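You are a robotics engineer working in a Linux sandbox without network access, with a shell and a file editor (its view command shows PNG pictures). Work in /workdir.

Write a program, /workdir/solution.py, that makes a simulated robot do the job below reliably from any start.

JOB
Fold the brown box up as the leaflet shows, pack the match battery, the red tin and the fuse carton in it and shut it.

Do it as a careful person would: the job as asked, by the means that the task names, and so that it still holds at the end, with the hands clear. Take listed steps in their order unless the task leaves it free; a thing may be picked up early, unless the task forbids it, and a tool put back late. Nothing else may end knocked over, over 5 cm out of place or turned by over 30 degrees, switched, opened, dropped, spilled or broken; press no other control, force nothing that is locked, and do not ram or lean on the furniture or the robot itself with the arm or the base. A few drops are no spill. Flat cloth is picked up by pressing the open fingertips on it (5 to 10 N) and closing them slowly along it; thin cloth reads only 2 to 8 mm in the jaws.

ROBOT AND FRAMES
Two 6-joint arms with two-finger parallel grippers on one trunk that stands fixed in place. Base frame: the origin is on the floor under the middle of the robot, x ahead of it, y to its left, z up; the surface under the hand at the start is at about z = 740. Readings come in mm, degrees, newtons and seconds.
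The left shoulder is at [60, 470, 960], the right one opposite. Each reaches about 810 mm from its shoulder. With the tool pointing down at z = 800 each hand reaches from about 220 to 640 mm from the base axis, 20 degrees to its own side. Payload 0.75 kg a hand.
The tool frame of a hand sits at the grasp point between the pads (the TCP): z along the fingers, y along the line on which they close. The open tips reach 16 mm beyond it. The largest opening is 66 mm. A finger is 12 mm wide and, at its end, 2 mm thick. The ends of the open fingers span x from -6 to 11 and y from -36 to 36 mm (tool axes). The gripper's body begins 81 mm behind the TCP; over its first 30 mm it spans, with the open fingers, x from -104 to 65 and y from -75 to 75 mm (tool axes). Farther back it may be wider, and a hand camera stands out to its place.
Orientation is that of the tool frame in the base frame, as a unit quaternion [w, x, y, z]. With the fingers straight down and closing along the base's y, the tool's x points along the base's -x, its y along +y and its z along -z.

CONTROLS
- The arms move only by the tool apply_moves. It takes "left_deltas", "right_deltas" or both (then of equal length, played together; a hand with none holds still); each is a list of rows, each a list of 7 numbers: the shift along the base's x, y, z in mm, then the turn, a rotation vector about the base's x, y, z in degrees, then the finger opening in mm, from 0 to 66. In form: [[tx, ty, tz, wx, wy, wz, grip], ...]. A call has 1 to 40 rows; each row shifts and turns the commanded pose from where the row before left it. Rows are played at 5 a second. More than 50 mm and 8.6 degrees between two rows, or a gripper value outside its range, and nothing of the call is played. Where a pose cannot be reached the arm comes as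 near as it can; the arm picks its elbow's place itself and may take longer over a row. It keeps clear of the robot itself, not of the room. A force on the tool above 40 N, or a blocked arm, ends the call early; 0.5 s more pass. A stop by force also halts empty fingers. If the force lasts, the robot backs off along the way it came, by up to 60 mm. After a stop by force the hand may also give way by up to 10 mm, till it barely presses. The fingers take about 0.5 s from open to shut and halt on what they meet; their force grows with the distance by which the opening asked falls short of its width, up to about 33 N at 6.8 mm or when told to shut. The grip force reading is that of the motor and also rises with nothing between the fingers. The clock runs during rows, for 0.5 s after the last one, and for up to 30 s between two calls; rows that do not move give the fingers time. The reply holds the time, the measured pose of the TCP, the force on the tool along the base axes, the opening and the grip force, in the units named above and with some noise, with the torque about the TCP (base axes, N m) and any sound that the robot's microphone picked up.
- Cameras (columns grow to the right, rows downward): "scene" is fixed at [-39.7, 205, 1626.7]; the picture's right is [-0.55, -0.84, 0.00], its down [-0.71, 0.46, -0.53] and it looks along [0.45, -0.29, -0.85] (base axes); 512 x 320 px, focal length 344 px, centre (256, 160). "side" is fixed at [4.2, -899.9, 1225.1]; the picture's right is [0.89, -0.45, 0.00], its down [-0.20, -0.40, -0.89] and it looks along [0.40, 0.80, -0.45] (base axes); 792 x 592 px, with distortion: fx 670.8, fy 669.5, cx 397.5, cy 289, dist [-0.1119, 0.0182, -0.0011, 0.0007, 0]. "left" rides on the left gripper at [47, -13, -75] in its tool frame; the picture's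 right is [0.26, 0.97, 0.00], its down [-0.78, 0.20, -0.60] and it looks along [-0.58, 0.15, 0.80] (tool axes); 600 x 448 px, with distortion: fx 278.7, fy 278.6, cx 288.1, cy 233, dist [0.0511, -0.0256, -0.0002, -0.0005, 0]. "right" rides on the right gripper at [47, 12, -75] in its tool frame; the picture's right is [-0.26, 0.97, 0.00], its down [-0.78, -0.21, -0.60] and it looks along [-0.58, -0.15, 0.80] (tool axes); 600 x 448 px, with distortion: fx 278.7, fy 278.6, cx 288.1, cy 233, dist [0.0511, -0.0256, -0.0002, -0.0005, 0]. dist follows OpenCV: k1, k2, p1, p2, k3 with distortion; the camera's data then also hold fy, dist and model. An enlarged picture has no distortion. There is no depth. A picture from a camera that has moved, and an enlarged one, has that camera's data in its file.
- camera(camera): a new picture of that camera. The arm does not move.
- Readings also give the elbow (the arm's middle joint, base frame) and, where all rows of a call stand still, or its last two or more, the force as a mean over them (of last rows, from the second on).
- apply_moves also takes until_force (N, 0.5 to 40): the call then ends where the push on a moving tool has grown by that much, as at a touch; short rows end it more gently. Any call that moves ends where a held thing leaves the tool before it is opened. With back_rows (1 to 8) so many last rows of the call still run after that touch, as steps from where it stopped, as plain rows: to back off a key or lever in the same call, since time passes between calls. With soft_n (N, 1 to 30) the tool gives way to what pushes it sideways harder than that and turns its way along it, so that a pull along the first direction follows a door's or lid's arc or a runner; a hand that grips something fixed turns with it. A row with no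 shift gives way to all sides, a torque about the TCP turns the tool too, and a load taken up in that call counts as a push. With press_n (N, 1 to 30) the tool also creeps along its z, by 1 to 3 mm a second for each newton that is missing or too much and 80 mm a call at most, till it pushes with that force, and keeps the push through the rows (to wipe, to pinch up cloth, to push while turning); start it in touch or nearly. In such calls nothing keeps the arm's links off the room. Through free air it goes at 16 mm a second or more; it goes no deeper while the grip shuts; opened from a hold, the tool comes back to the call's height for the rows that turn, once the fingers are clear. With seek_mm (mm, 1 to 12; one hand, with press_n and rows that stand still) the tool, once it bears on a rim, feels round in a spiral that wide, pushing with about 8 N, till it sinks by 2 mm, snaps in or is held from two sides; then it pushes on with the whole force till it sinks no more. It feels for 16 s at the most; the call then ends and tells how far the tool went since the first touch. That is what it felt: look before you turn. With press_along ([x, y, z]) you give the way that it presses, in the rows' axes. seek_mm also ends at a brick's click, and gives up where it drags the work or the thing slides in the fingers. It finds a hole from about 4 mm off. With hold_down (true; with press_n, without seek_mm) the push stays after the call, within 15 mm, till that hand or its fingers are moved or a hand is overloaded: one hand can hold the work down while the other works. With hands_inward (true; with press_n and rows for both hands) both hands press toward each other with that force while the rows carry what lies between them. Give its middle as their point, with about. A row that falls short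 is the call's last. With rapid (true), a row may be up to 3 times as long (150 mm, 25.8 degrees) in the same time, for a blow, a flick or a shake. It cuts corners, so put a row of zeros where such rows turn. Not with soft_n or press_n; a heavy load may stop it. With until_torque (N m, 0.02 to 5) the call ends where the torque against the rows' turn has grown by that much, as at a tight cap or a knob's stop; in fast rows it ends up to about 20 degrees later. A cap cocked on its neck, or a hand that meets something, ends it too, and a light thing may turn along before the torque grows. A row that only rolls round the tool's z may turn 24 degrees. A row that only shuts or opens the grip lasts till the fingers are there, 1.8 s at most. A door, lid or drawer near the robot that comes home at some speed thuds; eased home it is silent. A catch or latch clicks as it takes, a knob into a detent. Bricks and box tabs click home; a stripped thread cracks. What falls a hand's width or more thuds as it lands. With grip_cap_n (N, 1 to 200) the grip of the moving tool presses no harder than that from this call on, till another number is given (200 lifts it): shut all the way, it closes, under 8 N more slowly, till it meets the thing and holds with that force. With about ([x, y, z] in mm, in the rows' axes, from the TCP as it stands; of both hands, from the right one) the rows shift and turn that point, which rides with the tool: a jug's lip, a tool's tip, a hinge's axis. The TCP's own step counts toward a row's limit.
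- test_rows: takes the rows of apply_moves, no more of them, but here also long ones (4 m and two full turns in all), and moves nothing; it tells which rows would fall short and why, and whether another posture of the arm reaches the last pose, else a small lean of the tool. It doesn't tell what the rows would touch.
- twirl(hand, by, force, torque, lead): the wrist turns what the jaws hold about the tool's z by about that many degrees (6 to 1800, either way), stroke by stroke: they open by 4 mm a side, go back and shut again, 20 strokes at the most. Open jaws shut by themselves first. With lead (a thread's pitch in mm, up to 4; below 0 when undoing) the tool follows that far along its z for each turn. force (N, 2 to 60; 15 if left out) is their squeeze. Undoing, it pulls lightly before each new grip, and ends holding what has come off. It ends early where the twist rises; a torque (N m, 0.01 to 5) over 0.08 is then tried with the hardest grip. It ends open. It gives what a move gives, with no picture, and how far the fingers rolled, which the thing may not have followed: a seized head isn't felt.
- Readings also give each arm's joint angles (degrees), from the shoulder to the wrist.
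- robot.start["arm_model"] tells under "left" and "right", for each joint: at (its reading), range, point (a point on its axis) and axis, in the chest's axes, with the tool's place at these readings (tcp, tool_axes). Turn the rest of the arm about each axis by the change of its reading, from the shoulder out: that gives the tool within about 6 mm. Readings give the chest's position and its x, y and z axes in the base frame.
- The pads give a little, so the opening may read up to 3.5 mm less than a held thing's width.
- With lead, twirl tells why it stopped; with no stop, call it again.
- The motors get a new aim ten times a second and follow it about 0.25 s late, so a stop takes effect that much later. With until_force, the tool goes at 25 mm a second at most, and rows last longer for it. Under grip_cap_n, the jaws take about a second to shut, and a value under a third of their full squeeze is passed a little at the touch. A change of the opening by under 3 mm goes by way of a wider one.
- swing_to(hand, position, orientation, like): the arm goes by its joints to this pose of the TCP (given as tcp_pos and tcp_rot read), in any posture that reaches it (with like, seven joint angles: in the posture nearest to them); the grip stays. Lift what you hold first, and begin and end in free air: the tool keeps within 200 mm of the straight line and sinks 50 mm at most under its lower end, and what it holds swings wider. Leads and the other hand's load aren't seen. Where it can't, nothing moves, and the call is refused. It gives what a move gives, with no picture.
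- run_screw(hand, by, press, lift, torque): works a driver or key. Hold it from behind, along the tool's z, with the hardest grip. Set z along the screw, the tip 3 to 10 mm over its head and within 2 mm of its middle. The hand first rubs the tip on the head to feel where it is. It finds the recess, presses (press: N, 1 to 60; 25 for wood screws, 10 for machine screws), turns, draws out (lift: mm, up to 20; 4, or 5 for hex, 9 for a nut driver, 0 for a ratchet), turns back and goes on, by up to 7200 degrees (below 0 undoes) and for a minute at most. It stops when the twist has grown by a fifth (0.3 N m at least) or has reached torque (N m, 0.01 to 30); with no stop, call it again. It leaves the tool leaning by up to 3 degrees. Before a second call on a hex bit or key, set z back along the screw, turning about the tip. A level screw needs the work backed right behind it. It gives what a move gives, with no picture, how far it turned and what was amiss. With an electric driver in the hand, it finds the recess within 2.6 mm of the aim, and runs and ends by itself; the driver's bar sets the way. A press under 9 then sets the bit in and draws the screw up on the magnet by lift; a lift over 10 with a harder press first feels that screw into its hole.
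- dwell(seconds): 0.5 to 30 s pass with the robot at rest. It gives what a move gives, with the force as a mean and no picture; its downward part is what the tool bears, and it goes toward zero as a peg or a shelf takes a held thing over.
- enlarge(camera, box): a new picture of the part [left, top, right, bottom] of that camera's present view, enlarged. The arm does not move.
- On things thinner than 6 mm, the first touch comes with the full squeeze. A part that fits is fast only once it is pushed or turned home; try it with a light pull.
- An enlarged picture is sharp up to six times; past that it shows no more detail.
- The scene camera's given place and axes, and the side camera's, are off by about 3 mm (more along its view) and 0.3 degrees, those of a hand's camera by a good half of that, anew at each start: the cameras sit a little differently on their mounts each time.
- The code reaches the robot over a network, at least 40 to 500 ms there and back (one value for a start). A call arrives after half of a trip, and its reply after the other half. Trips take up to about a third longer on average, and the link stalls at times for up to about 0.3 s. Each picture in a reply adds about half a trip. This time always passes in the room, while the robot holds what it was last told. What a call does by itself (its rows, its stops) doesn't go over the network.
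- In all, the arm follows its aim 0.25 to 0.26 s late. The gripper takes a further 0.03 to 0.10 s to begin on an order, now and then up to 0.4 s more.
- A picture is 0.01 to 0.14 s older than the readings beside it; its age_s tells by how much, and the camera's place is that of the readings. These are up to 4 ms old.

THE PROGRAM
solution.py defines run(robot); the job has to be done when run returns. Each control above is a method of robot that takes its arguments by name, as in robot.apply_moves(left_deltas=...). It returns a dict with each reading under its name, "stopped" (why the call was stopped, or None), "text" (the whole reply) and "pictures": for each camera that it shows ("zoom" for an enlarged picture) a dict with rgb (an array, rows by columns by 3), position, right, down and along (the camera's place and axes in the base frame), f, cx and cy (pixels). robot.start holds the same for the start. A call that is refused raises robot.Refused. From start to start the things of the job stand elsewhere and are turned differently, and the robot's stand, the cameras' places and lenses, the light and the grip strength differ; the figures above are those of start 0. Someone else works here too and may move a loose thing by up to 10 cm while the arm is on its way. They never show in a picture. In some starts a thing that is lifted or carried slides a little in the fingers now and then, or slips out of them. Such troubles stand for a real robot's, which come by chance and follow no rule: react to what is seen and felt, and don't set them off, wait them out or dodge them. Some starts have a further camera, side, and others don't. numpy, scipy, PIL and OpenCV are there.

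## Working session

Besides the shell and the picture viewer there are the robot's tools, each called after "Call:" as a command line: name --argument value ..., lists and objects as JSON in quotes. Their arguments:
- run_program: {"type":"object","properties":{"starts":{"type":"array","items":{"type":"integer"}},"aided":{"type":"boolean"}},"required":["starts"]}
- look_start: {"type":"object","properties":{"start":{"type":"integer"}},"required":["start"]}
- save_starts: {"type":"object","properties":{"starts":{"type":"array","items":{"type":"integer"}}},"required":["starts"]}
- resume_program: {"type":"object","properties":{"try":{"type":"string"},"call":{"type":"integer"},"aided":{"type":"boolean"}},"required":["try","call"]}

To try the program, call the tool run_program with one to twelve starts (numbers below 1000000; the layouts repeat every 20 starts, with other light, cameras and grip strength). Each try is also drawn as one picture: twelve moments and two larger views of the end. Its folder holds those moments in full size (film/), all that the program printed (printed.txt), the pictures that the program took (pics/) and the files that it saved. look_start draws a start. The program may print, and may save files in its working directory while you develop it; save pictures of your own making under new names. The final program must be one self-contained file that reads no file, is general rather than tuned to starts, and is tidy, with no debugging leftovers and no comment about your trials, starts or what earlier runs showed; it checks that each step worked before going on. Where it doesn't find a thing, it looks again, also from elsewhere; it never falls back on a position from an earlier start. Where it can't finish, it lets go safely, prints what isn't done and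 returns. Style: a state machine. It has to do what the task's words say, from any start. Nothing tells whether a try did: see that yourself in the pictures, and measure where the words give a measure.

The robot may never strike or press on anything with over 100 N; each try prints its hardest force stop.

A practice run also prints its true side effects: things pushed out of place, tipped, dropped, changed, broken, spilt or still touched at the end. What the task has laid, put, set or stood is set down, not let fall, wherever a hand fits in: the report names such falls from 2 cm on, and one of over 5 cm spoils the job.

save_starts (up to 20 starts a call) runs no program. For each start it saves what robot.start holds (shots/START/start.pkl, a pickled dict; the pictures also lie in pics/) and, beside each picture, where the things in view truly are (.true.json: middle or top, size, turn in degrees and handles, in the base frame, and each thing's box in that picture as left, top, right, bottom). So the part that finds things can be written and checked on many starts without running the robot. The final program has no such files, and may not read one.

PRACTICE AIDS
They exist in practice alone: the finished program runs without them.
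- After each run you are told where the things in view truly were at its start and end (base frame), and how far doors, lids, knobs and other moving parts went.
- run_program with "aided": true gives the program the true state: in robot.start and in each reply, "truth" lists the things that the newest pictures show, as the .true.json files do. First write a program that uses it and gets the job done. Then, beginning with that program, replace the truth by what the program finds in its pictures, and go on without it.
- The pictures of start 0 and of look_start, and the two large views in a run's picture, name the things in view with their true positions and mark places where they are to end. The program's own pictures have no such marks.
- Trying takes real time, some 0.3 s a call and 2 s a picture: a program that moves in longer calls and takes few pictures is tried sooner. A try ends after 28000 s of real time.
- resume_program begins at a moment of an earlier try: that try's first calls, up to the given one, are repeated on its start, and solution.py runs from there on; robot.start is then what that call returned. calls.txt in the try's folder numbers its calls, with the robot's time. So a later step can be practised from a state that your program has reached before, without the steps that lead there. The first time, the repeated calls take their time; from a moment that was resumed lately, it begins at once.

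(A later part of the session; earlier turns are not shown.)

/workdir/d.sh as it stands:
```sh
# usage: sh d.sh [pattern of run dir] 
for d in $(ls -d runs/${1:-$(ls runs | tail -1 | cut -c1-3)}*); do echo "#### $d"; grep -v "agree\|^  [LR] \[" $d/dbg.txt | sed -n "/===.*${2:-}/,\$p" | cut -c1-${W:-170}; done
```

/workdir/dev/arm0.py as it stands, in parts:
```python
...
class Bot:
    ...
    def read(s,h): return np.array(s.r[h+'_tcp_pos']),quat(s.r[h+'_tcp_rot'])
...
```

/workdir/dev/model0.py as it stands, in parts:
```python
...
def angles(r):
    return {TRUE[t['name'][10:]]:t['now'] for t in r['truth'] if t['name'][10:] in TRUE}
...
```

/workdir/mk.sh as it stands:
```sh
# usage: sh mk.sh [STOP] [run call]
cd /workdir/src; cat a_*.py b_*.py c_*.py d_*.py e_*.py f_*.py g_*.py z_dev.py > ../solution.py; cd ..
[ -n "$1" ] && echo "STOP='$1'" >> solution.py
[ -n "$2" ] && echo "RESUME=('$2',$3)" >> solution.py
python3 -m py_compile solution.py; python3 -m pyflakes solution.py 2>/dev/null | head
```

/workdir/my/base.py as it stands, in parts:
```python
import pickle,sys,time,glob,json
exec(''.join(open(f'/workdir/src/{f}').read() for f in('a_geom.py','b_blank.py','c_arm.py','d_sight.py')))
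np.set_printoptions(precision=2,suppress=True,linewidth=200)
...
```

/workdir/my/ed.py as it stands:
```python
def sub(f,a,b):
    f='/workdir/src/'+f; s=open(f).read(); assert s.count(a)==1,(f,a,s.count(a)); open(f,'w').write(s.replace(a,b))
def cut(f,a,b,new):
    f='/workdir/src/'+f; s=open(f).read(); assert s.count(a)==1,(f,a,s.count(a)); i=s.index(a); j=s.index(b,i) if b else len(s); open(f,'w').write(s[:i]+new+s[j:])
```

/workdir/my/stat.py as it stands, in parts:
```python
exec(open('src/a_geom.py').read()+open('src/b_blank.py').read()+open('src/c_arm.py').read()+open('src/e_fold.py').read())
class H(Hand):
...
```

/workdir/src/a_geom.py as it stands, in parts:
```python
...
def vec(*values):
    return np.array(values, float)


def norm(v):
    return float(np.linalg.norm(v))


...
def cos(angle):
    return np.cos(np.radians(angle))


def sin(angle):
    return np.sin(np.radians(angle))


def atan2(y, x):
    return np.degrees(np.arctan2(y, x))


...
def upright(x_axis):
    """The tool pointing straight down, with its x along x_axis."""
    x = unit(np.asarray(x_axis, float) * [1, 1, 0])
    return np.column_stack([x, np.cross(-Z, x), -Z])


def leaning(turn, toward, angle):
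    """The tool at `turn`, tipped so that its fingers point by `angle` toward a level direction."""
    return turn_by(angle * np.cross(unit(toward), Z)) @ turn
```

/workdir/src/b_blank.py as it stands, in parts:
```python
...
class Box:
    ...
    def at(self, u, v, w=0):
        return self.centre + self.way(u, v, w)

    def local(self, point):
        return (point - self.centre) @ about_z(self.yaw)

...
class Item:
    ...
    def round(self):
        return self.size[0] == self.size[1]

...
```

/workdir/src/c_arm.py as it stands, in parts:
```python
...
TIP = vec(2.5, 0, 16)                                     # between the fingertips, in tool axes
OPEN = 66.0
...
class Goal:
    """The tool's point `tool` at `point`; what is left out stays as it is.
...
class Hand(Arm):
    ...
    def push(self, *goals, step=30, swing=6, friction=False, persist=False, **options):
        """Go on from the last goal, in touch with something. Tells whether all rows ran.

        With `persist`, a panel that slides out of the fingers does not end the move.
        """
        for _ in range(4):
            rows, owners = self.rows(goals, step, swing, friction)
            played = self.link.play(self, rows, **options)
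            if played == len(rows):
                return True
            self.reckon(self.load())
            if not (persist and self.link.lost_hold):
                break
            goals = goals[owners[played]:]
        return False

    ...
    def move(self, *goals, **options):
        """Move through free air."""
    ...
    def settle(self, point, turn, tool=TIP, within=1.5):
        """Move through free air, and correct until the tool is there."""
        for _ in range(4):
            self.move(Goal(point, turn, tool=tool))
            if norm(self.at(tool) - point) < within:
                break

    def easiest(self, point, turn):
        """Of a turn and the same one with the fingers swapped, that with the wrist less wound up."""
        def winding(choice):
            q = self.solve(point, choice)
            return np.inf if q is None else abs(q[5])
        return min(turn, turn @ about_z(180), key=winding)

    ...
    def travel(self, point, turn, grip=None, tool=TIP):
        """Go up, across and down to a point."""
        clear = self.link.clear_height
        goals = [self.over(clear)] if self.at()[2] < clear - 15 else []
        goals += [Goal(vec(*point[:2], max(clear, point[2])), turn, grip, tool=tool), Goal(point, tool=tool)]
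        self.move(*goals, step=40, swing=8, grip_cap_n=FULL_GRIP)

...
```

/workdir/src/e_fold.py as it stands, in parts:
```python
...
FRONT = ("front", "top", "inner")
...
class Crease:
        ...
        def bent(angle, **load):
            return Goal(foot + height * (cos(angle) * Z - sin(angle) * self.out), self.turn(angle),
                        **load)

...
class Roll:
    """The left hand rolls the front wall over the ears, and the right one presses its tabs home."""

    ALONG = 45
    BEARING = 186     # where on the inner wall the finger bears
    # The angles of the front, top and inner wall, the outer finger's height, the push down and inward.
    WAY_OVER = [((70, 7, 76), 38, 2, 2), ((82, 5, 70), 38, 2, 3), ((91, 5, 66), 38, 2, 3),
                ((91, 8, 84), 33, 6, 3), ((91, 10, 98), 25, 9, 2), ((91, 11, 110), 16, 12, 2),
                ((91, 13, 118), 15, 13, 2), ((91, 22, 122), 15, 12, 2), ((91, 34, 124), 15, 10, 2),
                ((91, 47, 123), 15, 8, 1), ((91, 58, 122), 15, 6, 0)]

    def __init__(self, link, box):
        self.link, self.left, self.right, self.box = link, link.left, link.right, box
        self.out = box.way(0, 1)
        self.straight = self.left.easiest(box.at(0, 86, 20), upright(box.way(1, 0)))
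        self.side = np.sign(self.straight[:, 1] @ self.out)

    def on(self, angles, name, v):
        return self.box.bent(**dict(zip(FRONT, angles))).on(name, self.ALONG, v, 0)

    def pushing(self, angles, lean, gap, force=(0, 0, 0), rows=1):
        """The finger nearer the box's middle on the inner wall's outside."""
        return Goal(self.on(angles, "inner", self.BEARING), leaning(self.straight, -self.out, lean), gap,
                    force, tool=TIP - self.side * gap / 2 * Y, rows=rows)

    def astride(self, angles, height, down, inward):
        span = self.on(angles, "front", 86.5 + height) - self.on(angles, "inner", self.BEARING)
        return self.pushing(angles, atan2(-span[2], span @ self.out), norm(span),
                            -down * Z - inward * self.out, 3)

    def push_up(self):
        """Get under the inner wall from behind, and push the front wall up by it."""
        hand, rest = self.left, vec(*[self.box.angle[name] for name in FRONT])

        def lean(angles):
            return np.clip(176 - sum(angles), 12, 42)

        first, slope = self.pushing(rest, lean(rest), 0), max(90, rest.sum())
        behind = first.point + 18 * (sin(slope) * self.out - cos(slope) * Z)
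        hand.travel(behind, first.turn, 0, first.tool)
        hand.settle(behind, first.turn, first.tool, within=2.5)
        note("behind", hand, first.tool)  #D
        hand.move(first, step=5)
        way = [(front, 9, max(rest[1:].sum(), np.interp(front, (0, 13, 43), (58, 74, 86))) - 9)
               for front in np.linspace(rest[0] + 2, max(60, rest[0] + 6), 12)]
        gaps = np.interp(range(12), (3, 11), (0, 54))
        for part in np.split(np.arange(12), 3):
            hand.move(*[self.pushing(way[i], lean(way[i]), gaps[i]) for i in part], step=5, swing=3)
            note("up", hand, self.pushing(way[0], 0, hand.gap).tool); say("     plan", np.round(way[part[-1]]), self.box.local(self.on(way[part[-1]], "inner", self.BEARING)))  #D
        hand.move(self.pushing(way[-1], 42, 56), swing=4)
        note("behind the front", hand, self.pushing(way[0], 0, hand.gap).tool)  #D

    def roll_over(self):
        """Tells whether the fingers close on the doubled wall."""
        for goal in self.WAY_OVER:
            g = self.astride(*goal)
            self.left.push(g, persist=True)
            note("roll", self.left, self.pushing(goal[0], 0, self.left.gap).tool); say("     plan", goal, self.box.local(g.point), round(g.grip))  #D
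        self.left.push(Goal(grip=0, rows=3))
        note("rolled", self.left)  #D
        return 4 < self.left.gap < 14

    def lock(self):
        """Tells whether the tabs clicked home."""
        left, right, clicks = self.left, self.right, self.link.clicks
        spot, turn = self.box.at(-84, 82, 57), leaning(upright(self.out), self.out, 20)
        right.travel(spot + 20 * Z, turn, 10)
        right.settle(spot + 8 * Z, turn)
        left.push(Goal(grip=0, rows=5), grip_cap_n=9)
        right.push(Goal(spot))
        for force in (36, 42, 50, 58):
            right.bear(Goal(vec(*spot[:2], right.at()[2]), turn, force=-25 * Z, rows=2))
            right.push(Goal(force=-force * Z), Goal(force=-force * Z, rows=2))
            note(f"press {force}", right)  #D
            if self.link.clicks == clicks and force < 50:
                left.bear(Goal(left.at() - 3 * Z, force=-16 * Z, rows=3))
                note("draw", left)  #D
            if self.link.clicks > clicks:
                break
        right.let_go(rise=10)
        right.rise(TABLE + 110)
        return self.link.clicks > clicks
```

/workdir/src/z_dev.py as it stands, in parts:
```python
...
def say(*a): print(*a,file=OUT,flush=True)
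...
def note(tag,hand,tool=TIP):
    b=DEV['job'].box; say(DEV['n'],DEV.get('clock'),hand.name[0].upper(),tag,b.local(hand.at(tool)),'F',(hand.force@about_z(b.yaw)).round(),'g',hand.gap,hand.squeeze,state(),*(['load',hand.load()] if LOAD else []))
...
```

```bash
cd /workdir && python3 - <<'E'
exec(open('/workdir/my/ed.py').read())
cut('e_fold.py','    BEARING = 186','    def roll_over(self):','''    # The angles of the front, top and inner wall, the outer finger's height, the push down and inward.
    WAY_OVER = [((70, 7, 76), 38, 2, 2), ((82, 5, 70), 38, 2, 3), ((91, 5, 66), 38, 2, 3),
                ((91, 8, 84), 33, 6, 3), ((91, 10, 98), 25, 9, 2), ((91, 11, 110), 16, 12, 2),
                ((91, 13, 118), 15, 13, 2), ((91, 22, 122), 15, 12, 2), ((91, 34, 124), 15, 10, 2),
                ((91, 47, 123), 15, 8, 1), ((91, 58, 122), 15, 6, 0)]

    def __init__(self, link, box):
        self.link, self.left, self.right, self.box = link, link.left, link.right, box
        self.out = box.way(0, 1)
        self.straight = self.left.easiest(box.at(0, 86, 20), upright(box.way(1, 0)))
        self.side = np.sign(self.straight[:, 1] @ self.out)

    def on(self, angles, name, v):
        return self.box.bent(**dict(zip(FRONT, angles))).on(name, self.ALONG, v, 0)

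    def bearing(self, angles):
        """Where the finger nearer the box's middle bears on the inner wall."""
        return self.on(angles, "inner", np.interp(angles[0], (65, 90), (179, 186)))

    def pushing(self, angles, lean, gap, force=(0, 0, 0), rows=1):
        return Goal(self.bearing(angles), leaning(self.straight, -self.out, lean), gap,
                    force, tool=TIP - self.side * gap / 2 * Y, rows=rows)

    def astride(self, angles, height, down, inward):
        span = self.on(angles, "front", 86.5 + height) - self.bearing(angles)
        return self.pushing(angles, atan2(-span[2], span @ self.out), norm(span),
                            -down * Z - inward * self.out, 3)

    def push_up(self):
        """Get under the inner wall from behind, and push the front wall up by it."""
        hand, rest = self.left, vec(*[self.box.angle[name] for name in FRONT])

        def lean(angles):
            return np.clip(176 - sum(angles), 12, 42)

        first, slope = self.pushing(rest, lean(rest), 0), max(90, rest.sum())
        behind = first.point + 18 * (sin(slope) * self.out - cos(slope) * Z)
        hand.travel(behind, first.turn, 0, first.tool)
        hand.settle(behind, first.turn, first.tool, within=2.5)
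        note("behind", hand, first.tool)  #D
        hand.move(first, step=5)
        way = [(front, 9, max(rest[1:].sum(), np.interp(front, (0, 13, 32), (58, 77, 90))) - 9)
               for front in np.linspace(rest[0] + 2, max(55, rest[0] + 6), 12)]
        gaps = np.interp(range(12), (3, 11), (0, OPEN))
        for part in np.split(np.arange(12), 3):
            hand.move(*[self.pushing(way[i], lean(way[i]), gaps[i]) for i in part], step=5, swing=3)
            note("up", hand, self.pushing(way[0], 0, hand.gap).tool); say("     plan", np.round(way[part[-1]]), self.box.local(self.bearing(way[part[-1]])))  #D
        hand.move(self.pushing(way[-1], 42, OPEN), swing=4)
        note("behind the front", hand, self.pushing(way[0], 0, hand.gap).tool)  #D

''')
E
sh mk.sh FAR_WING 069_start9 256
```

```text
(no output)
```

Call:
resume_program --try "069_start9" --call 256 --aided true

```text
start 9: the program ran to its end; ended at 631 s after 83 calls; force stops 3, the hardest at 50 N; side effects: none; picture: runs/076_start9/film.png
truly, at the start (base frame, mm): brown box middle [422.0, -148.0, 741.0], turned 149.0 degrees; match battery middle [602.0, 150.0, 749.0], turned 8.0 degrees; brown box inside top [421.0, -149.0, 743.0], turned 149.0 degrees; red tin middle [600.0, 40.0, 751.0], turned 56.0 degrees; fuse carton middle [468.0, 115.0, 750.0], turned -58.0 degrees; brown box right back ear middle [256.0, -179.0, 741.0], turned to 0.0 degrees (shut 90.0, open 0.0); brown box back wall middle [364.0, -244.0, 741.0], turned to -0.0 degrees (shut 90.0, open 0.0); brown box right side middle [313.0, -83.0, 741.0], turned to 0.0 degrees (shut 90.0, open 0.0); brown box right lid wing middle [208.0, -279.0, 741.0], turned to 0.0 degrees (shut 90.0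, open 0.0); brown box right front ear middle [371.0, 14.0, 741.0], turned to -0.0 degrees (shut 90.0, open 0.0); brown box lid middle [309.0, -336.0, 741.0], turned to 0.0 degrees (shut 90.0, open 0.0); brown box left back ear middle [474.0, -309.0, 741.0], turned to 0.0 degrees (shut 90.0, open 0.0); brown box front wall middle [480.0, -52.0, 741.0], turned to -0.0 degrees (shut 90.0, open 0.0); brown box left side middle [531.0, -213.0, 741.0], turned to 0.0 degrees (shut 90.0, open 0.0); brown box left lid wing middle [408.0, -399.0, 741.0], turned to 0.0 degrees (shut 90.0, open 0.0); brown box wall top middle [495.0, -27.0, 741.0], turned to -0.0 degrees (shut 90.0, open 0.0)
truly, at the end (base frame, mm): brown box middle [371.0, 8.0, 742.0], turned 172.0 degrees; match battery middle [602.0, 150.0, 749.0], turned 8.0 degrees; brown box inside top [371.0, 6.0, 743.0], turned 172.0 degrees; red tin middle [600.0, 40.0, 751.0], turned 56.0 degrees; fuse carton middle [379.0, 272.0, 750.0], turned -1.0 degrees; brown box inner wall middle [384.0, 105.0, 800.0], turned to 69.6 degrees (shut 90.0, open 0.0); brown box wall top middle [387.0, 126.0, 785.0], turned to 29.4 degrees (shut 90.0, open 0.0); brown box right side middle [267.0, 22.0, 767.0], turned to 82.8 degrees (shut 90.0, open 0.0); brown box right front ear middle [308.0, 104.0, 770.0], turned to 83.7 degrees (shut 90.0, open 0.0); brown box right back ear middle [283.0, -68.0, 770.0], turned to 82.7 degrees (shut 90.0, open 0.0); brown box front wall middle [385.0, 109.0, 762.0], turned to 51.2 degrees (shut 90.0, open 0.0); brown box left front ear middle [459.0, 82.0, 772.0], turned to 84.2 degrees (shut 90.0, open 0.0); brown box left back ear middle [436.0, -89.0, 771.0], turned to 83.5 degrees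 (shut 90.0, open 0.0); brown box left side middle [476.0, -7.0, 767.0], turned to 80.1 degrees (shut 90.0, open 0.0); brown box back wall middle [355.0, -104.0, 742.0], turned to -0.0 degrees (shut 90.0, open 0.0); brown box lid middle [340.0, -210.0, 741.0], turned to 0.0 degrees (shut 90.0, open 0.0)
truly, parts that move: brown box right back ear turns from 90 (shut) to 0 (open) degrees: 0 at the start, 0 to 83.4 on the way, 82.7 at the end; brown box back wall turns from 90 (shut) to 0 (open) degrees: -0 at the start, -0.2 to 4.9 on the way, -0 at the end; brown box right side turns from 90 (shut) to 0 (open) degrees: 0 at the start, 0 to 89.5 on the way, 82.8 at the end; brown box right lid wing turns from 90 (shut) to 0 (open) degrees: 0 at the start, 0 to 0.1 on the way, 0.1 at the end; brown box right front ear turns from 90 (shut) to 0 (open) degrees: -0 at the start, -0 to 90 on the way, 83.7 at the end; brown box lid turns from 90 (shut) to 0 (open) degrees: 0 at the start, -0.1 to 0.4 on the way, 0 at the end; brown box left back ear turns from 90 (shut) to 0 (open) degrees: 0 at the start, 0 to 84.3 on the way, 83.5 at the end; brown box front wall turns from 90 (shut) to 0 (open) degrees: -0 at the start, -0 to 90.6 on the way, 51.2 at the end
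```

```bash
cd /workdir; W=200 sh d.sh
```

```text
#### runs/076_start9
===== 0 483.5 FRONT
4 490.9   pinched in [-2.8 16.5] out [ 1.  16.5] phi 0 F [2. 3. 2.] g 1.8 33.1 inner:42 nfe:83 ffe:84 ns:90 fs:79 nbe:83 fbe:84 | 377 -237 0
5 494.7 R hauled [-95.8   0.9  19.6] F [ -2. -10.   6.] g 1.8 33.4  | 377 4 -5
6 495.5 R hauled [-99.2   0.5  19.5] F [ 4. 11.  1.] g 1.9 32.9  | 374 5 -4
8 498.2   left in [-19.4  80.5] out [26.9 79.6] phi -1 F [-0. -1. -4.] g 44.3 0.1 ns:83 | 371 7 -4
19 528.1 LOOK 1 fs:81 ns:83 ffe:86 nfe:85 fbe:85 nbe:87 inner:44 | 369.4 2.2 -4.3   TRUE inner:41 nfe:83 ffe:84 ns:83 fs:79 nbe:83 fbe:84 | 371 7 -4
24 544.7 R pressed [ -1.9 -35.9   5.9] F [ 4.  7. 12.] g 17.7 0.1  | 371 7 -4
28 549.4 L behind [ 43.7 186.6  24.8] F [ 4. -2. -6.] g 0.0 24.6  | 371 6 -4
30 553.7 L up [ 46.2 146.2  49.1] F [-0.  3. -6.] g 0.0 24.4 inner:67 top:7 front:12 | 371 6 -4
     plan [16.  9. 70.] [ 45.  139.6  53.5]
31 555.5 L up [ 46.6 111.   67.4] F [-7.  6.  3.] g 32.4 0.1 inner:82 top:11 front:35 | 371 6 -4
     plan [36.  9. 81.] [ 45.  113.8  65.1]
32 557.4 L up [46.1 92.3 70.5] F [ 0.  2. -2.] g 65.7 0.0 inner:89 front:45 | 371 6 -4
     plan [55.  9. 81.] [45.  91.3 70.6]
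33 558.8 L behind the front [45.3 91.6 73.6] F [1. 1. 4.] g 65.8 0.2  | 371 5 -4
34 560.0 L roll [45.  76.9 72.3] F [-5.  8.  6.] g 46.8 2.4 top:7 front:60 | 371 5 -4
     plan ((70, 7, 76), 38, 2, 2) [45.  74.1 73.8] 46
35 561.3 L roll [43.6 60.7 66.2] F [2. 4. 0.] g 51.2 1.8 inner:92 nfe:85 top:9 front:69 | 371 5 -4
     plan ((82, 5, 70), 38, 2, 3) [45.  58.3 75.7] 51
36 562.5 L roll [41.  48.3 62.3] F [-1.  6.  0.] g 54.9 3.5 nfe:87 ffe:94 front:78 | 371 5 -4
     plan ((91, 5, 66), 38, 2, 3) [45.  45.8 73.6] 54
   >> 37 stopped in row 3 (left hand): the held thing left the tool; the commanded pose is now the measured one
38 564.8 L roll [42.4 43.5 57. ] F [-6.  4.  3.] g 50.3 0.2 nfe:89 ffe:89 front:86 | 372 4 -4
     plan ((91, 8, 84), 33, 6, 3) [45.  42.9 58.6] 51
39 566.0 L roll [42.6 44.3 48.6] F [-4.  2.  6.] g 47.9 1.6 inner:101 front:88 fs:81 | 372 4 -4
     plan ((91, 10, 98), 25, 9, 2) [45.  44.5 47.1] 48
40 567.8 L roll [41.3 47.2 37.1] F [ 1. -1.  5.] g 45.3 3.1 inner:114 front:90 fs:83 | 372 6 -4
     plan ((91, 11, 110), 16, 12, 2) [45.  48.1 38.5] 45
   >> 41 stopped in row 3 (left hand): the held thing left the tool; the commanded pose is now the measured one
   >> 42 stopped in row 3 (left hand): the held thing left the tool; the commanded pose is now the measured one
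43 572.6 L roll [39.9 53.1 27.4] F [-1.  3.  6.] g 39.4 5.4 inner:124 top:12 ns:85 fs:85 | 371 8 -4
     plan ((91, 13, 118), 15, 13, 2) [45.  52.  32.5] 39
   >> 44 stopped in row 3 (left hand): the held thing left the tool; the commanded pose is now the measured one
45 575.3 L roll [40.1 58.  22. ] F [-6.  5.  0.] g 31.9 3.5 top:22 | 371 8 -4 tilt 1
     plan ((91, 22, 122), 15, 12, 2) [45.  57.8 25.6] 31
   >> 46 stopped in row 3 (left hand): the held thing left the tool; the commanded pose is now the measured one
   >> 47 stopped in row 2 (left hand): the held thing left the tool; the commanded pose is now the measured one
48 579.3 L roll [41.8 66.2 16.4] F [-1.  1.  4.] g 23.0 4.6 top:34 ns:87 fs:87 | 372 9 -4
     plan ((91, 34, 124), 15, 10, 2) [45.  65.3 19.8] 23
   >> 49 stopped in row 3 (left hand): the held thing left the tool; the commanded pose is now the measured one
   >> 50 stopped in row 2 (left hand): the held thing left the tool; the commanded pose is now the measured one
51 583.1 L roll [39.4 74.2 11.1] F [-6.  6.  2.] g 15.7 2.4 inner:121 top:50 | 370 9 -4
     plan ((91, 47, 123), 15, 8, 1) [45.  72.5 16.3] 15
   >> 52 stopped in row 3 (left hand): the held thing left the tool; the commanded pose is now the measured one
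53 585.9 L roll [47.7 74.5 18.6] F [-9. 10.  1.] g 10.1 10.9 top:58 back:4 | 375 4 -6 tilt 4
     plan ((91, 58, 122), 15, 6, 0) [45.  78.9 14.4] 9
54 587.1 L rolled [48.8 78.8 22.8] F [-9. 10.  0.] g 9.2 29.8  | 375 4 -6 tilt 5
   >> 57 right hand out of reach, approached as far as the arm can: row 2 (row 2: the arm would meet the other arm; short by 20.0 mm and 1.0 degrees)
   >> 58 right hand out of reach, approached as far as the arm can: row 1 (row 1: the arm would meet the other arm; short by 34.0 mm and 3.0 degrees)
   >> 59 right hand out of reach, approached as far as the arm can: row 1 (row 1: the arm would meet the other arm; short by 32.0 mm and 3.0 degrees)
   >> 60 right hand out of reach, approached as far as the arm can: row 1 (row 1: the arm would meet the other arm; short by 27.0 mm and 3.0 degrees)
   >> 61 right hand out of reach, approached as far as the arm can: row 1 (row 1: the arm would meet the other arm; short by 30.0 mm and 3.0 degrees)
   >> 63 right hand out of reach, approached as far as the arm can: row 1 (row 1: the arm would meet the other arm; short by 26.0 mm and 0.0 degrees)
   >> 64 right hand out of reach, approached as far as the arm can: row 1 (row 1: the arm would meet the other arm; short by 25.0 mm and 3.0 degrees)
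65 598.8 R press 36 [-38.1 -16.4  49.1] F [0. 0. 2.] g 10.1 0.0  | 376 -1 -6 tilt 5
66 600.5 L draw [41.5 75.8 10.3] F [0. 1. 5.] g 12.3 10.5 back:0 | 372 -3 -4
68 603.7 R press 42 [-70.8  49.4   4.8] F [ 1. -3. 13.] g 9.3 0.0 top:60 | 373 5 -7
69 604.9 L draw [45.9 82.6  8.8] F [ 3. -4. 16.] g 13.2 9.6  | 373 5 -7
   >> 70 stopped in row 2 (right hand): the force on the tool passed its limit at 40 N (the readings are from after the stop) (hand on the other arm); the commanded pose is now the measured one
71 607.5 R press 50 [-70.   55.2   4.7] F [ 3.  8. 34.] g 9.3 0.0  | 373 8 -8
   >> 72 stopped in row 2 (right hand): the force on the tool passed its limit at 40 N (the readings are from after the stop); the commanded pose is now the measured one
   >> 73 stopped in row 4 (right hand): the force on the tool passed its limit at 50 N (the readings are from after the stop); the commanded pose is now the measured one
73 609.9 R press 58 [-69.2  55.4   5.2] F [-0. -5.  2.] g 9.9 0.0  | 373 8 -8
   >> 75 right hand out of reach, approached as far as the arm can: row 3 (row 3: the arm would meet the other arm; short by 17.0 mm and 0.0 degrees)
83 631.2 LOOK 2 fs:81 ns:83 ffe:86 nfe:85 fbe:85 nbe:87 front:51 top:29 inner:70 | 368.9 2.4 -8.5   TRUE inner:70 nfe:84 top:29 ffe:84 front:51 ns:83 fs:80 nbe:83 fbe:84 | 371 8 -8
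===== 83 631.2 FRONT
```

```bash
cd /workdir && python3 - <<'E'
exec(open('/workdir/my/ed.py').read())
cut('e_fold.py','    WAY_OVER = [','    def __init__(self, link, box):','''    WAY_OVER = [((70, 7, 72), 38, -1, 4), ((82, 5, 68), 38, -2, 4), ((91, 5, 66), 38, -2, 5),
                ((91, 8, 84), 33, 3, 4), ((91, 10, 98), 26, 6, 3), ((91, 11, 110), 19, 8, 2),
                ((91, 13, 118), 18, 8, 2), ((91, 22, 122), 18, 8, 2), ((91, 34, 124), 18, 7, 1),
                ((91, 47, 123), 18, 6, 1), ((91, 58, 122), 18, 6, 0)]

''')
sub('e_fold.py','(179, 186)','(179, 184)')
sub('e_fold.py','''        return self.pushing(angles, atan2(-span[2], span @ self.out), norm(span),
''','''        return self.pushing(angles, atan2(-span[2], span @ self.out), norm(span) - 2.5 * (sum(angles) > 220),
''')
sub('e_fold.py','''        spot, turn = self.box.at(-84, 82, 57), leaning(upright(self.out), self.out, 20)
        right.travel(spot + 20 * Z, turn, 10)
''','''        spot, turn = self.box.at(-86, 82, 57), leaning(upright(self.out), self.out, 20)
        right.move(Goal(self.box.at(-92, -35, 85), turn, 10), Goal(spot + 20 * Z))
''')
sub('e_fold.py','ALONG = 45','ALONG = 52')
sub('c_arm.py','''        for _ in range(4):
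            rows, owners''','''        for _ in range(16):
            rows, owners''')
E
sh mk.sh FAR_WING 069_start9 256
```

```text
(no output)
```

Call:
resume_program --try "069_start9" --call 256 --aided true

```text
start 9: the program ran to its end; ended at 597 s after 56 calls; force stops 0; side effects: none; picture: runs/077_start9/film.png
truly, at the start (base frame, mm): brown box middle [422.0, -148.0, 741.0], turned 149.0 degrees; match battery middle [602.0, 150.0, 749.0], turned 8.0 degrees; brown box inside top [421.0, -149.0, 743.0], turned 149.0 degrees; red tin middle [600.0, 40.0, 751.0], turned 56.0 degrees; fuse carton middle [468.0, 115.0, 750.0], turned -58.0 degrees; brown box right back ear middle [256.0, -179.0, 741.0], turned to 0.0 degrees (shut 90.0, open 0.0); brown box back wall middle [364.0, -244.0, 741.0], turned to -0.0 degrees (shut 90.0, open 0.0); brown box right side middle [313.0, -83.0, 741.0], turned to 0.0 degrees (shut 90.0, open 0.0); brown box right lid wing middle [208.0, -279.0, 741.0], turned to 0.0 degrees (shut 90.0, open 0.0); brown box right front ear middle [371.0, 14.0, 741.0], turned to -0.0 degrees (shut 90.0, open 0.0); brown box lid middle [309.0, -336.0, 741.0], turned to 0.0 degrees (shut 90.0, open 0.0); brown box left back ear middle [474.0, -309.0, 741.0], turned to 0.0 degrees (shut 90.0, open 0.0); brown box front wall middle [480.0, -52.0, 741.0], turned to -0.0 degrees (shut 90.0, open 0.0); brown box left side middle [531.0, -213.0, 741.0], turned to 0.0 degrees (shut 90.0, open 0.0); brown box left lid wing middle [408.0, -399.0, 741.0], turned to 0.0 degrees (shut 90.0, open 0.0); brown box wall top middle [495.0, -27.0, 741.0], turned to -0.0 degrees (shut 90.0, open 0.0)
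truly, at the end (base frame, mm): brown box middle [377.0, 18.0, 741.0], turned 173.0 degrees; match battery middle [602.0, 150.0, 749.0], turned 8.0 degrees; brown box inside top [377.0, 16.0, 743.0], turned 173.0 degrees; red tin middle [600.0, 40.0, 751.0], turned 56.0 degrees; fuse carton middle [379.0, 272.0, 750.0], turned -1.0 degrees; brown box inner wall middle [389.0, 114.0, 800.0], turned to 69.8 degrees (shut 90.0, open 0.0); brown box right side middle [273.0, 31.0, 767.0], turned to 82.8 degrees (shut 90.0, open 0.0); brown box right back ear middle [291.0, -59.0, 770.0], turned to 83.1 degrees (shut 90.0, open 0.0); brown box wall top middle [391.0, 136.0, 785.0], turned to 31.0 degrees (shut 90.0, open 0.0); brown box right front ear middle [312.0, 113.0, 770.0], turned to 83.7 degrees (shut 90.0, open 0.0); brown box front wall middle [389.0, 120.0, 762.0], turned to 52.0 degrees (shut 90.0, open 0.0); brown box left back ear middle [444.0, -77.0, 771.0], turned to 83.9 degrees (shut 90.0, open 0.0); brown box left front ear middle [464.0, 94.0, 772.0], turned to 84.2 degrees (shut 90.0, open 0.0); brown box left side middle [482.0, 6.0, 767.0], turned to 80.1 degrees (shut 90.0, open 0.0); brown box back wall middle [364.0, -93.0, 742.0], turned to 0.1 degrees (shut 90.0, open 0.0); brown box lid middle [351.0, -200.0, 742.0], turned to -0.1 degrees (shut 90.0, open 0.0)
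truly, parts that move: brown box right back ear turns from 90 (shut) to 0 (open) degrees: 0 at the start, 0 to 83.4 on the way, 83.1 at the end; brown box back wall turns from 90 (shut) to 0 (open) degrees: -0 at the start, -0.1 to 3.6 on the way, 0.1 at the end; brown box right side turns from 90 (shut) to 0 (open) degrees: 0 at the start, 0 to 89.7 on the way, 82.8 at the end; brown box right lid wing turns from 90 (shut) to 0 (open) degrees: 0 at the start, 0 to 0.1 on the way, 0.1 at the end; brown box right front ear turns from 90 (shut) to 0 (open) degrees: -0 at the start, -0 to 107.1 on the way, 83.7 at the end; brown box lid turns from 90 (shut) to 0 (open) degrees: 0 at the start, -0.2 to 3.4 on the way, -0.1 at the end; brown box left back ear turns from 90 (shut) to 0 (open) degrees: 0 at the start, 0 to 84.3 on the way, 83.9 at the end; brown box front wall turns from 90 (shut) to 0 (open) degrees: -0 at the start, -0 to 92.6 on the way, 52 at the end
```

```bash
cd /workdir; W=200 sh d.sh
```

```text
#### runs/077_start9
===== 0 483.5 FRONT
4 491.1   pinched in [-3.7 17.9] out [ 0.1 17.9] phi 0 F [3. 4. 1.] g 1.8 33.1 inner:41 nfe:83 ffe:84 ns:90 fs:79 nbe:83 fbe:84 | 378 -237 0
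5 494.9 R hauled [-94.6   3.1  21.1] F [ -3. -10.   5.] g 1.8 33.4  | 378 3 -5
7 496.6 R hauled [-102.9   -0.7   21.3] F [ 5. 10.  1.] g 1.8 32.9  | 369 1 -5
9 499.2   left in [-16.1  73.7] out [30.2 73.5] phi -0 F [ 0. -1. -4.] g 44.4 0.1 ns:83 | 369 0 -5
20 529.3 LOOK 1 fs:81 ns:83 ffe:86 nfe:86 fbe:85 nbe:86 inner:44 | 366.6 -5.1 -5.4   TRUE inner:41 nfe:83 ffe:84 ns:83 fs:79 nbe:83 fbe:84 | 369 0 -5
27 548.5 R pressed [ -1.7 -35.9   5.8] F [ 0.  2. 11.] g 17.9 0.1  | 368 0 -5
29 551.8 L behind [ 52.2 187.   23.7] F [ 2. -1. -3.] g 0.0 24.2  | 368 0 -5
31 556.3 L up [ 55.8 143.3  49.3] F [-1.  4. -6.] g 0.0 23.7 inner:73 top:9 front:12 | 368 0 -5
     plan [16.  9. 70.] [ 52.  139.6  53.5]
32 557.9 L up [ 54.9 115.5  67.7] F [-5.  7.  3.] g 32.5 0.1 inner:77 front:36 | 368 0 -5
     plan [36.  9. 81.] [ 52.  113.8  65.1]
33 559.9 L up [54.  91.5 73.1] F [ 2.  3. -3.] g 65.8 0.0 inner:83 top:10 front:51 | 368 0 -5
     plan [55.  9. 81.] [52.  91.3 70.6]
34 561.2 L behind the front [49.3 87.9 71.9] F [2. 1. 3.] g 65.8 0.0 inner:90 front:47 | 368 0 -5
35 562.5 L roll [49.6 70.  80.5] F [-2.  5.  3.] g 47.6 1.4 inner:64 nfe:87 top:4 ffe:87 front:78 | 368 0 -5
     plan ((70, 7, 72), 38, -1, 4) [52.  75.8 75.8] 46
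36 563.7 L roll [48.8 56.7 72.7] F [ 1.  3. -1.] g 50.5 1.9 inner:71 nfe:89 top:5 ffe:89 front:86 | 368 0 -5
     plan ((82, 5, 68), 38, -2, 4) [52.  60.2 76.3] 50
37 565.0 L roll [46.9 46.8 66.3] F [ 1.  6. -1.] g 52.1 1.5 inner:74 nfe:105 ffe:101 front:92 ns:81 | 368 0 -5
     plan ((91, 5, 66), 38, -2, 5) [52.  47.7 73. ] 52
38 566.2 L roll [47.4 42.9 59.9] F [-8. 11.  6.] g 49.8 1.7 inner:82 nfe:107 top:8 | 369 -1 -5
     plan ((91, 8, 84), 33, 3, 4) [52.  44.9 58.7] 49
39 567.5 L roll [48.3 42.5 57.6] F [-10.  13.  18.] g 47.8 7.0 inner:84 | 369 -1 -5
     plan ((91, 10, 98), 26, 6, 3) [52.  46.4 47.8] 46
40 568.7 L roll [49.2 42.9 56.5] F [-7. 10. 26.] g 47.0 14.1 inner:88 nfe:104 top:7 | 370 -2 -6
     plan ((91, 11, 110), 19, 8, 2) [52.  49.8 39.5] 42
41 569.9 L roll [49.3 43.3 54.4] F [-13.  15.  28.] g 45.0 26.4 inner:92 | 370 -2 -6
     plan ((91, 13, 118), 18, 8, 2) [52.  53.5 33.8] 35
42 571.2 L roll [49.8 43.7 51.8] F [-16.  17.  31.] g 41.9 32.9 inner:98 nfe:102 top:5 fs:82 | 370 -2 -6
     plan ((91, 22, 122), 18, 8, 2) [52.  59.  27.3] 27
43 572.4 L roll [49.9 45.1 48.8] F [-13.  15.  30.] g 39.2 31.9 inner:104 nfe:100 ffe:98 ns:84 | 370 -2 -6
     plan ((91, 34, 124), 18, 7, 1) [52.  66.1 21.7] 19
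44 574.2 L roll [50.3 69.4 24.1] F [-4.  7. 14.] g 15.5 26.7 inner:125 nfe:90 top:41 ffe:90 front:90 ns:87 fs:87 | 371 -3 -6
     plan ((91, 47, 123), 18, 6, 1) [52.  72.8 18.2] 12
45 575.9 L roll [52.3 75.  20.3] F [-9. 13. 14.] g 15.0 33.1 inner:121 top:58 | 372 -4 -7
     plan ((91, 58, 122), 18, 6, 0) [52.  78.9 16.4] 7
46 577.2 L rolled [53.  81.9 22.6] F [0. 0. 8.] g 15.2 33.0  | 372 -4 -7
   >> 50 stopped in row 1 (left hand): the held thing left the tool; the commanded pose is now the measured one
56 596.3 LOOK 2 fs:81 ns:83 ffe:86 nfe:86 fbe:85 nbe:86 front:52 top:30 inner:71 | 375.1 13.0 -7.3   TRUE inner:70 nfe:84 top:31 ffe:84 front:52 ns:83 fs:80 nbe:83 fbe:84 | 377 18 -7
===== 56 596.3 FRONT
```

```bash
cd /workdir && python3 - <<'E'
exec(open('/workdir/my/ed.py').read())
cut('e_fold.py','    WAY_OVER = [','    def __init__(self, link, box):','''    WAY_OVER = [((70, 7, 72), 38, 0, 3), ((81, 5, 68), 38, 0, 3), ((88, 5, 68), 38, 0, 3),
                ((89, 8, 84), 33, 4, 2), ((90, 10, 98), 25, 7, 1), ((90, 11, 110), 17, 9, 1),
                ((90, 13, 118), 16, 9, 1), ((90, 22, 122), 16, 8, 1), ((90, 34, 124), 16, 7, 1),
                ((90, 47, 123), 16, 6, 1), ((90, 58, 122), 16, 6, 0)]

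''')
sub('e_fold.py','(179, 184)','(179, 183)')
E
sh mk.sh FAR_WING 069_start9 256
```

```text
(no output)
```

Call:
resume_program --try "069_start9" --call 256 --aided true

```text
start 9: the program ran to its end; ended at 615 s after 71 calls; force stops 0; side effects: none; picture: runs/078_start9/film.png
truly, at the start (base frame, mm): brown box middle [422.0, -148.0, 741.0], turned 149.0 degrees; match battery middle [602.0, 150.0, 749.0], turned 8.0 degrees; brown box inside top [421.0, -149.0, 743.0], turned 149.0 degrees; red tin middle [600.0, 40.0, 751.0], turned 56.0 degrees; fuse carton middle [468.0, 115.0, 750.0], turned -58.0 degrees; brown box right back ear middle [256.0, -179.0, 741.0], turned to 0.0 degrees (shut 90.0, open 0.0); brown box back wall middle [364.0, -244.0, 741.0], turned to -0.0 degrees (shut 90.0, open 0.0); brown box right side middle [313.0, -83.0, 741.0], turned to 0.0 degrees (shut 90.0, open 0.0); brown box right lid wing middle [208.0, -279.0, 741.0], turned to 0.0 degrees (shut 90.0, open 0.0); brown box right front ear middle [371.0, 14.0, 741.0], turned to -0.0 degrees (shut 90.0, open 0.0); brown box lid middle [309.0, -336.0, 741.0], turned to 0.0 degrees (shut 90.0, open 0.0); brown box left back ear middle [474.0, -309.0, 741.0], turned to 0.0 degrees (shut 90.0, open 0.0); brown box front wall middle [480.0, -52.0, 741.0], turned to -0.0 degrees (shut 90.0, open 0.0); brown box left side middle [531.0, -213.0, 741.0], turned to 0.0 degrees (shut 90.0, open 0.0); brown box left lid wing middle [408.0, -399.0, 741.0], turned to 0.0 degrees (shut 90.0, open 0.0); brown box wall top middle [495.0, -27.0, 741.0], turned to -0.0 degrees (shut 90.0, open 0.0)
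truly, at the end (base frame, mm): brown box middle [378.0, 1.0, 742.0], turned 175.0 degrees; match battery middle [602.0, 150.0, 749.0], turned 8.0 degrees; brown box inside top [377.0, -1.0, 743.0], turned 175.0 degrees; red tin middle [600.0, 40.0, 751.0], turned 56.0 degrees; fuse carton middle [379.0, 272.0, 750.0], turned -1.0 degrees; brown box wall top middle [385.0, 84.0, 793.0], turned to 80.6 degrees (shut 90.0, open 0.0); brown box inner wall middle [385.0, 80.0, 769.0], turned to 98.4 degrees (shut 90.0, open 0.0); brown box right side middle [276.0, 10.0, 767.0], turned to 88.9 degrees (shut 90.0, open 0.0); brown box front wall middle [386.0, 87.0, 767.0], turned to 89.5 degrees (shut 90.0, open 0.0); brown box right front ear middle [313.0, 90.0, 768.0], turned to 89.6 degrees (shut 90.0, open 0.0); brown box right back ear middle [296.0, -79.0, 768.0], turned to 83.3 degrees (shut 90.0, open 0.0); brown box left front ear middle [458.0, 77.0, 768.0], turned to 89.6 degrees (shut 90.0, open 0.0); brown box left side middle [479.0, -9.0, 767.0], turned to 88.9 degrees (shut 90.0, open 0.0); brown box left back ear middle [443.0, -92.0, 768.0], turned to 84.2 degrees (shut 90.0, open 0.0); brown box back wall middle [367.0, -111.0, 742.0], turned to -0.0 degrees (shut 90.0, open 0.0); brown box lid middle [357.0, -218.0, 741.0], turned to 0.0 degrees (shut 90.0, open 0.0)
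truly, parts that move: brown box right back ear turns from 90 (shut) to 0 (open) degrees: 0 at the start, 0 to 83.4 on the way, 83.3 at the end; brown box back wall turns from 90 (shut) to 0 (open) degrees: -0 at the start, -1 to 0.1 on the way, -0 at the end; brown box right side turns from 90 (shut) to 0 (open) degrees: 0 at the start, 0 to 89.3 on the way, 88.9 at the end; brown box right lid wing turns from 90 (shut) to 0 (open) degrees: 0 at the start, 0 to 0.1 on the way, 0.1 at the end; brown box right front ear turns from 90 (shut) to 0 (open) degrees: -0 at the start, -0 to 94 on the way, 89.6 at the end; brown box lid turns from 90 (shut) to 0 (open) degrees: 0 at the start, -0.1 to 0 on the way, 0 at the end; brown box left back ear turns from 90 (shut) to 0 (open) degrees: 0 at the start, 0 to 84.3 on the way, 84.2 at the end; brown box front wall turns from 90 (shut) to 0 (open) degrees: -0 at the start, -0 to 91 on the way, 89.5 at the end
```

```bash
cd /workdir; W=200 sh d.sh
```

```text
#### runs/078_start9
===== 0 483.5 FRONT
4 490.9   pinched in [-4.2 17.6] out [-0.4 17.6] phi 0 F [2. 3. 2.] g 1.8 33.1 inner:42 nfe:83 ffe:84 ns:89 fs:79 nbe:83 fbe:84 | 379 -238 -1
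5 494.7 R hauled [-93.3   2.5  20.8] F [ -2. -11.   8.] g 1.8 33.4  | 380 3 -5
6 495.5 R hauled [-97.9   1.4  20.7] F [ 5. 11.  3.] g 1.8 32.9  | 375 4 -4
8 498.2   left in [-19.6  77.4] out [26.6 76.7] phi -1 F [-0. -1. -4.] g 44.3 0.1 ns:83 | 375 5 -4
19 528.2 LOOK 1 fs:81 ns:83 ffe:86 nfe:86 fbe:85 nbe:87 inner:44 | 372.6 -0.5 -4.6   TRUE inner:41 nfe:83 ffe:84 ns:83 fs:79 nbe:83 fbe:84 | 375 5 -4
27 547.5 R pressed [ -0.8 -37.6   5.8] F [ 3.  3. 13.] g 17.8 0.0  | 375 5 -4
30 551.5 L behind [ 52.7 188.6  24.1] F [-1.  1. -4.] g 0.0 24.2  | 375 5 -4
32 556.0 L up [ 57.6 143.3  51.2] F [ 1.  4. -4.] g 0.0 24.1 inner:72 top:9 front:12 | 375 4 -4
     plan [16.  9. 70.] [ 52.  139.6  53.5]
33 557.6 L up [ 55.6 114.7  68.7] F [-5.  7.  3.] g 32.1 0.1 inner:79 top:10 front:34 | 375 4 -4
     plan [36.  9. 81.] [ 52.  113.8  65.1]
34 559.7 L up [54.  91.3 70.8] F [ 0.  2. -3.] g 65.7 0.0 inner:90 front:46 | 375 4 -4
     plan [55.  9. 81.] [52.  91.3 70.6]
35 561.0 L behind the front [49.6 89.  73.3] F [2. 1. 3.] g 66.1 0.0 inner:93 front:43 | 375 4 -4
36 562.2 L roll [50.5 73.4 77.7] F [-4.  5.  5.] g 46.4 1.4 inner:73 nfe:86 top:4 ffe:85 front:73 | 375 4 -4
     plan ((70, 7, 72), 38, 0, 3) [52.  75.9 75.7] 46
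37 563.9 L roll [47.7 60.9 68.9] F [-0.  3. -1.] g 49.4 1.5 inner:83 top:7 ffe:87 front:79 | 375 4 -4
     plan ((81, 5, 68), 38, 0, 3) [52.  62.2 76.4] 49
38 565.7 L roll [45.9 50.5 63.2] F [ 0.  4. -2.] g 48.2 3.6 nfe:94 ffe:93 front:91 ns:81 | 375 3 -4
     plan ((88, 5, 68), 38, 0, 3) [52.  52.2 73.2] 50
39 567.5 L roll [45.3 45.1 57. ] F [-3.  6.  3.] g 48.3 5.1 inner:91 nfe:92 ffe:91 | 375 3 -4
     plan ((89, 8, 84), 33, 4, 2) [52.  48.1 60.2] 48
   >> 40 stopped in row 3 (left hand): the held thing left the tool; the commanded pose is now the measured one
   >> 41 stopped in row 3 (left hand): the held thing left the tool; the commanded pose is now the measured one
42 571.2 L roll [48.1 45.8 50.8] F [-5.  3.  6.] g 46.3 1.3 inner:100 nfe:90 top:8 ffe:90 | 376 2 -5
     plan ((90, 10, 98), 25, 7, 1) [52.  48.1 48.8] 46
43 572.4 L roll [48.5 47.8 47.6] F [-1.  1. 14.] g 42.8 5.7 inner:104 fs:81 | 376 2 -5
     plan ((90, 11, 110), 17, 9, 1) [52.  51.3 40.7] 43
44 574.1 L roll [49.4 51.3 43.2] F [-7.  4. 15.] g 36.9 13.2 inner:110 top:13 | 376 1 -5
     plan ((90, 13, 118), 16, 9, 1) [52.  54.8 35. ] 35
45 575.4 L roll [49.4 54.4 38.8] F [-7.  4. 14.] g 31.8 25.5 inner:113 top:18 ns:83 fs:83 | 376 1 -5
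     plan ((90, 22, 122), 16, 8, 1) [52.  60.  28.6] 28
46 576.7 L roll [49.7 58.  34.6] F [-8.  6. 15.] g 26.4 29.9 inner:115 top:27 front:89 | 377 1 -5
     plan ((90, 34, 124), 16, 7, 1) [52.  66.8 23. ] 19
47 577.9 L roll [49.9 62.7 30.6] F [-7.  5. 14.] g 21.1 27.4 top:36 ns:86 fs:86 | 377 1 -5
     plan ((90, 47, 123), 16, 6, 1) [52.  73.3 19.5] 12
48 579.6 L roll [50.1 73.2 25.9] F [-6.  3. 12.] g 9.5 18.6 inner:123 top:53 | 377 1 -5
     plan ((90, 58, 122), 16, 6, 0) [52.  79.1 17.6] 6
49 580.9 L rolled [50.3 79.  25.4] F [-4.  3.  5.] g 8.0 30.5 top:58 ns:88 fs:88 | 377 1 -5
60 593.9 R press 36 [-86.8  78.4  56.2] F [ 3.  8. 28.] g 9.9 0.0 inner:114 top:66 | 378 1 -5
   >> 61 heard: click, click
61 595.6 L draw [50.5 79.  19.4] F [ 0. -1. 13.] g 9.3 9.9 inner:99 top:81 | 378 1 -5
71 615.0 LOOK 2 fs:89 ns:89 ffe:83 nfe:81 fbe:85 nbe:87 front:89 top:79 inner:100 | 375.5 -4.4 -5.8   TRUE inner:98 nfe:90 top:81 ffe:90 front:90 ns:89 fs:89 nbe:83 fbe:84 | 378 1 -5
===== 71 615.0 FAR_WING
```

```bash
cd /workdir && python3 - <<'E'
exec(open('/workdir/my/ed.py').read())
cut('e_fold.py','    WAY_OVER = [','    def __init__(self, link, box):','''    WAY_OVER = [((70, 7, 72), 38, 0, 3), ((81, 5, 68), 38, 0, 3), ((88, 5, 68), 38, 0, 2.5),
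                ((89, 8, 84), 33, 5, 1), ((90, 10, 98), 25, 8, 1), ((90, 11, 110), 16, 12, 1),
                ((90, 13, 118), 14, 12, 1), ((90, 22, 122), 14, 11, 1), ((90, 34, 124), 14, 9, 1),
                ((90, 47, 123), 14, 7, 1), ((90, 58, 122), 14, 6, 0)]

''')
sub('e_fold.py','(179, 183)','(179, 185)')
sub('e_fold.py','norm(span) - 2.5 * (sum(angles) > 220)','norm(span) + np.interp(sum(angles), (180, 200, 215, 240), (0, 2, 2, -2))')
sub('z_dev.py','CAP=1;','CAP=2;')
E
sh mk.sh SHUT 069_start9 256
```

```text
(no output)
```

Call:
resume_program --try "069_start9" --call 256 --aided true

```text
start 9: the program ran to its end; ended at 674 s after 115 calls; force stops 1, the hardest at 47 N; side effects: none; picture: runs/079_start9/film.png
truly, at the start (base frame, mm): brown box middle [422.0, -148.0, 741.0], turned 149.0 degrees; match battery middle [602.0, 150.0, 749.0], turned 8.0 degrees; brown box inside top [421.0, -149.0, 743.0], turned 149.0 degrees; red tin middle [600.0, 40.0, 751.0], turned 56.0 degrees; fuse carton middle [468.0, 115.0, 750.0], turned -58.0 degrees; brown box right back ear middle [256.0, -179.0, 741.0], turned to 0.0 degrees (shut 90.0, open 0.0); brown box back wall middle [364.0, -244.0, 741.0], turned to -0.0 degrees (shut 90.0, open 0.0); brown box right side middle [313.0, -83.0, 741.0], turned to 0.0 degrees (shut 90.0, open 0.0); brown box right lid wing middle [208.0, -279.0, 741.0], turned to 0.0 degrees (shut 90.0, open 0.0); brown box right front ear middle [371.0, 14.0, 741.0], turned to -0.0 degrees (shut 90.0, open 0.0); brown box lid middle [309.0, -336.0, 741.0], turned to 0.0 degrees (shut 90.0, open 0.0); brown box left back ear middle [474.0, -309.0, 741.0], turned to 0.0 degrees (shut 90.0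, open 0.0); brown box front wall middle [480.0, -52.0, 741.0], turned to -0.0 degrees (shut 90.0, open 0.0); brown box left side middle [531.0, -213.0, 741.0], turned to 0.0 degrees (shut 90.0, open 0.0); brown box left lid wing middle [408.0, -399.0, 741.0], turned to 0.0 degrees (shut 90.0, open 0.0); brown box wall top middle [495.0, -27.0, 741.0], turned to -0.0 degrees (shut 90.0, open 0.0)
truly, at the end (base frame, mm): brown box middle [363.0, 9.0, 742.0], turned 174.0 degrees; match battery middle [602.0, 150.0, 749.0], turned 8.0 degrees; brown box inside top [363.0, 8.0, 743.0], turned 174.0 degrees; red tin middle [600.0, 40.0, 751.0], turned 56.0 degrees; fuse carton middle [379.0, 272.0, 750.0], turned -1.0 degrees; brown box left lid wing middle [457.0, -224.0, 742.0], turned to 0.0 degrees (shut 90.0, open 0.0); brown box left back ear middle [427.0, -84.0, 767.0], turned to 84.2 degrees (shut 90.0, open 0.0); brown box lid middle [341.0, -209.0, 741.0], turned to 0.0 degrees (shut 90.0, open 0.0); brown box lid flap middle [331.0, -311.0, 742.0], turned to 0.2 degrees (shut 90.0, open 0.0); brown box back wall middle [352.0, -102.0, 742.0], turned to -0.0 degrees (shut 90.0, open 0.0); brown box right front ear middle [299.0, 99.0, 767.0], turned to 89.6 degrees (shut 90.0, open 0.0); brown box wall top middle [371.0, 92.0, 793.0], turned to 88.3 degrees (shut 90.0, open 0.0); brown box left side middle [464.0, -1.0, 767.0], turned to 89.2 degrees (shut 90.0, open 0.0); leaflet middle [755.0, -247.0, 873.0], turned -98.0 degrees; brown box front wall middle [372.0, 96.0, 767.0], turned to 89.4 degrees (shut 90.0, open 0.0); brown box inner wall middle [371.0, 89.0, 768.0], turned to 90.9 degrees (shut 90.0, open 0.0)
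truly, parts that move: brown box right back ear turns from 90 (shut) to 0 (open) degrees: 0 at the start, 0 to 83.4 on the way, 83.3 at the end; brown box back wall turns from 90 (shut) to 0 (open) degrees: -0 at the start, -0.6 to 0.1 on the way, -0 at the end; brown box right side turns from 90 (shut) to 0 (open) degrees: 0 at the start, 0 to 89.4 on the way, 89.2 at the end; brown box right lid wing turns from 90 (shut) to 0 (open) degrees: 0 at the start, 0 to 0.1 on the way, 0.1 at the end; brown box right front ear turns from 90 (shut) to 0 (open) degrees: -0 at the start, -0 to 90.5 on the way, 89.6 at the end; brown box lid turns from 90 (shut) to 0 (open) degrees: 0 at the start, -0.1 to 0.1 on the way, 0 at the end; brown box left back ear turns from 90 (shut) to 0 (open) degrees: 0 at the start, 0 to 84.3 on the way, 84.2 at the end; brown box front wall turns from 90 (shut) to 0 (open) degrees: -0 at the start, -0 to 90.5 on the way, 89.4 at the end
```

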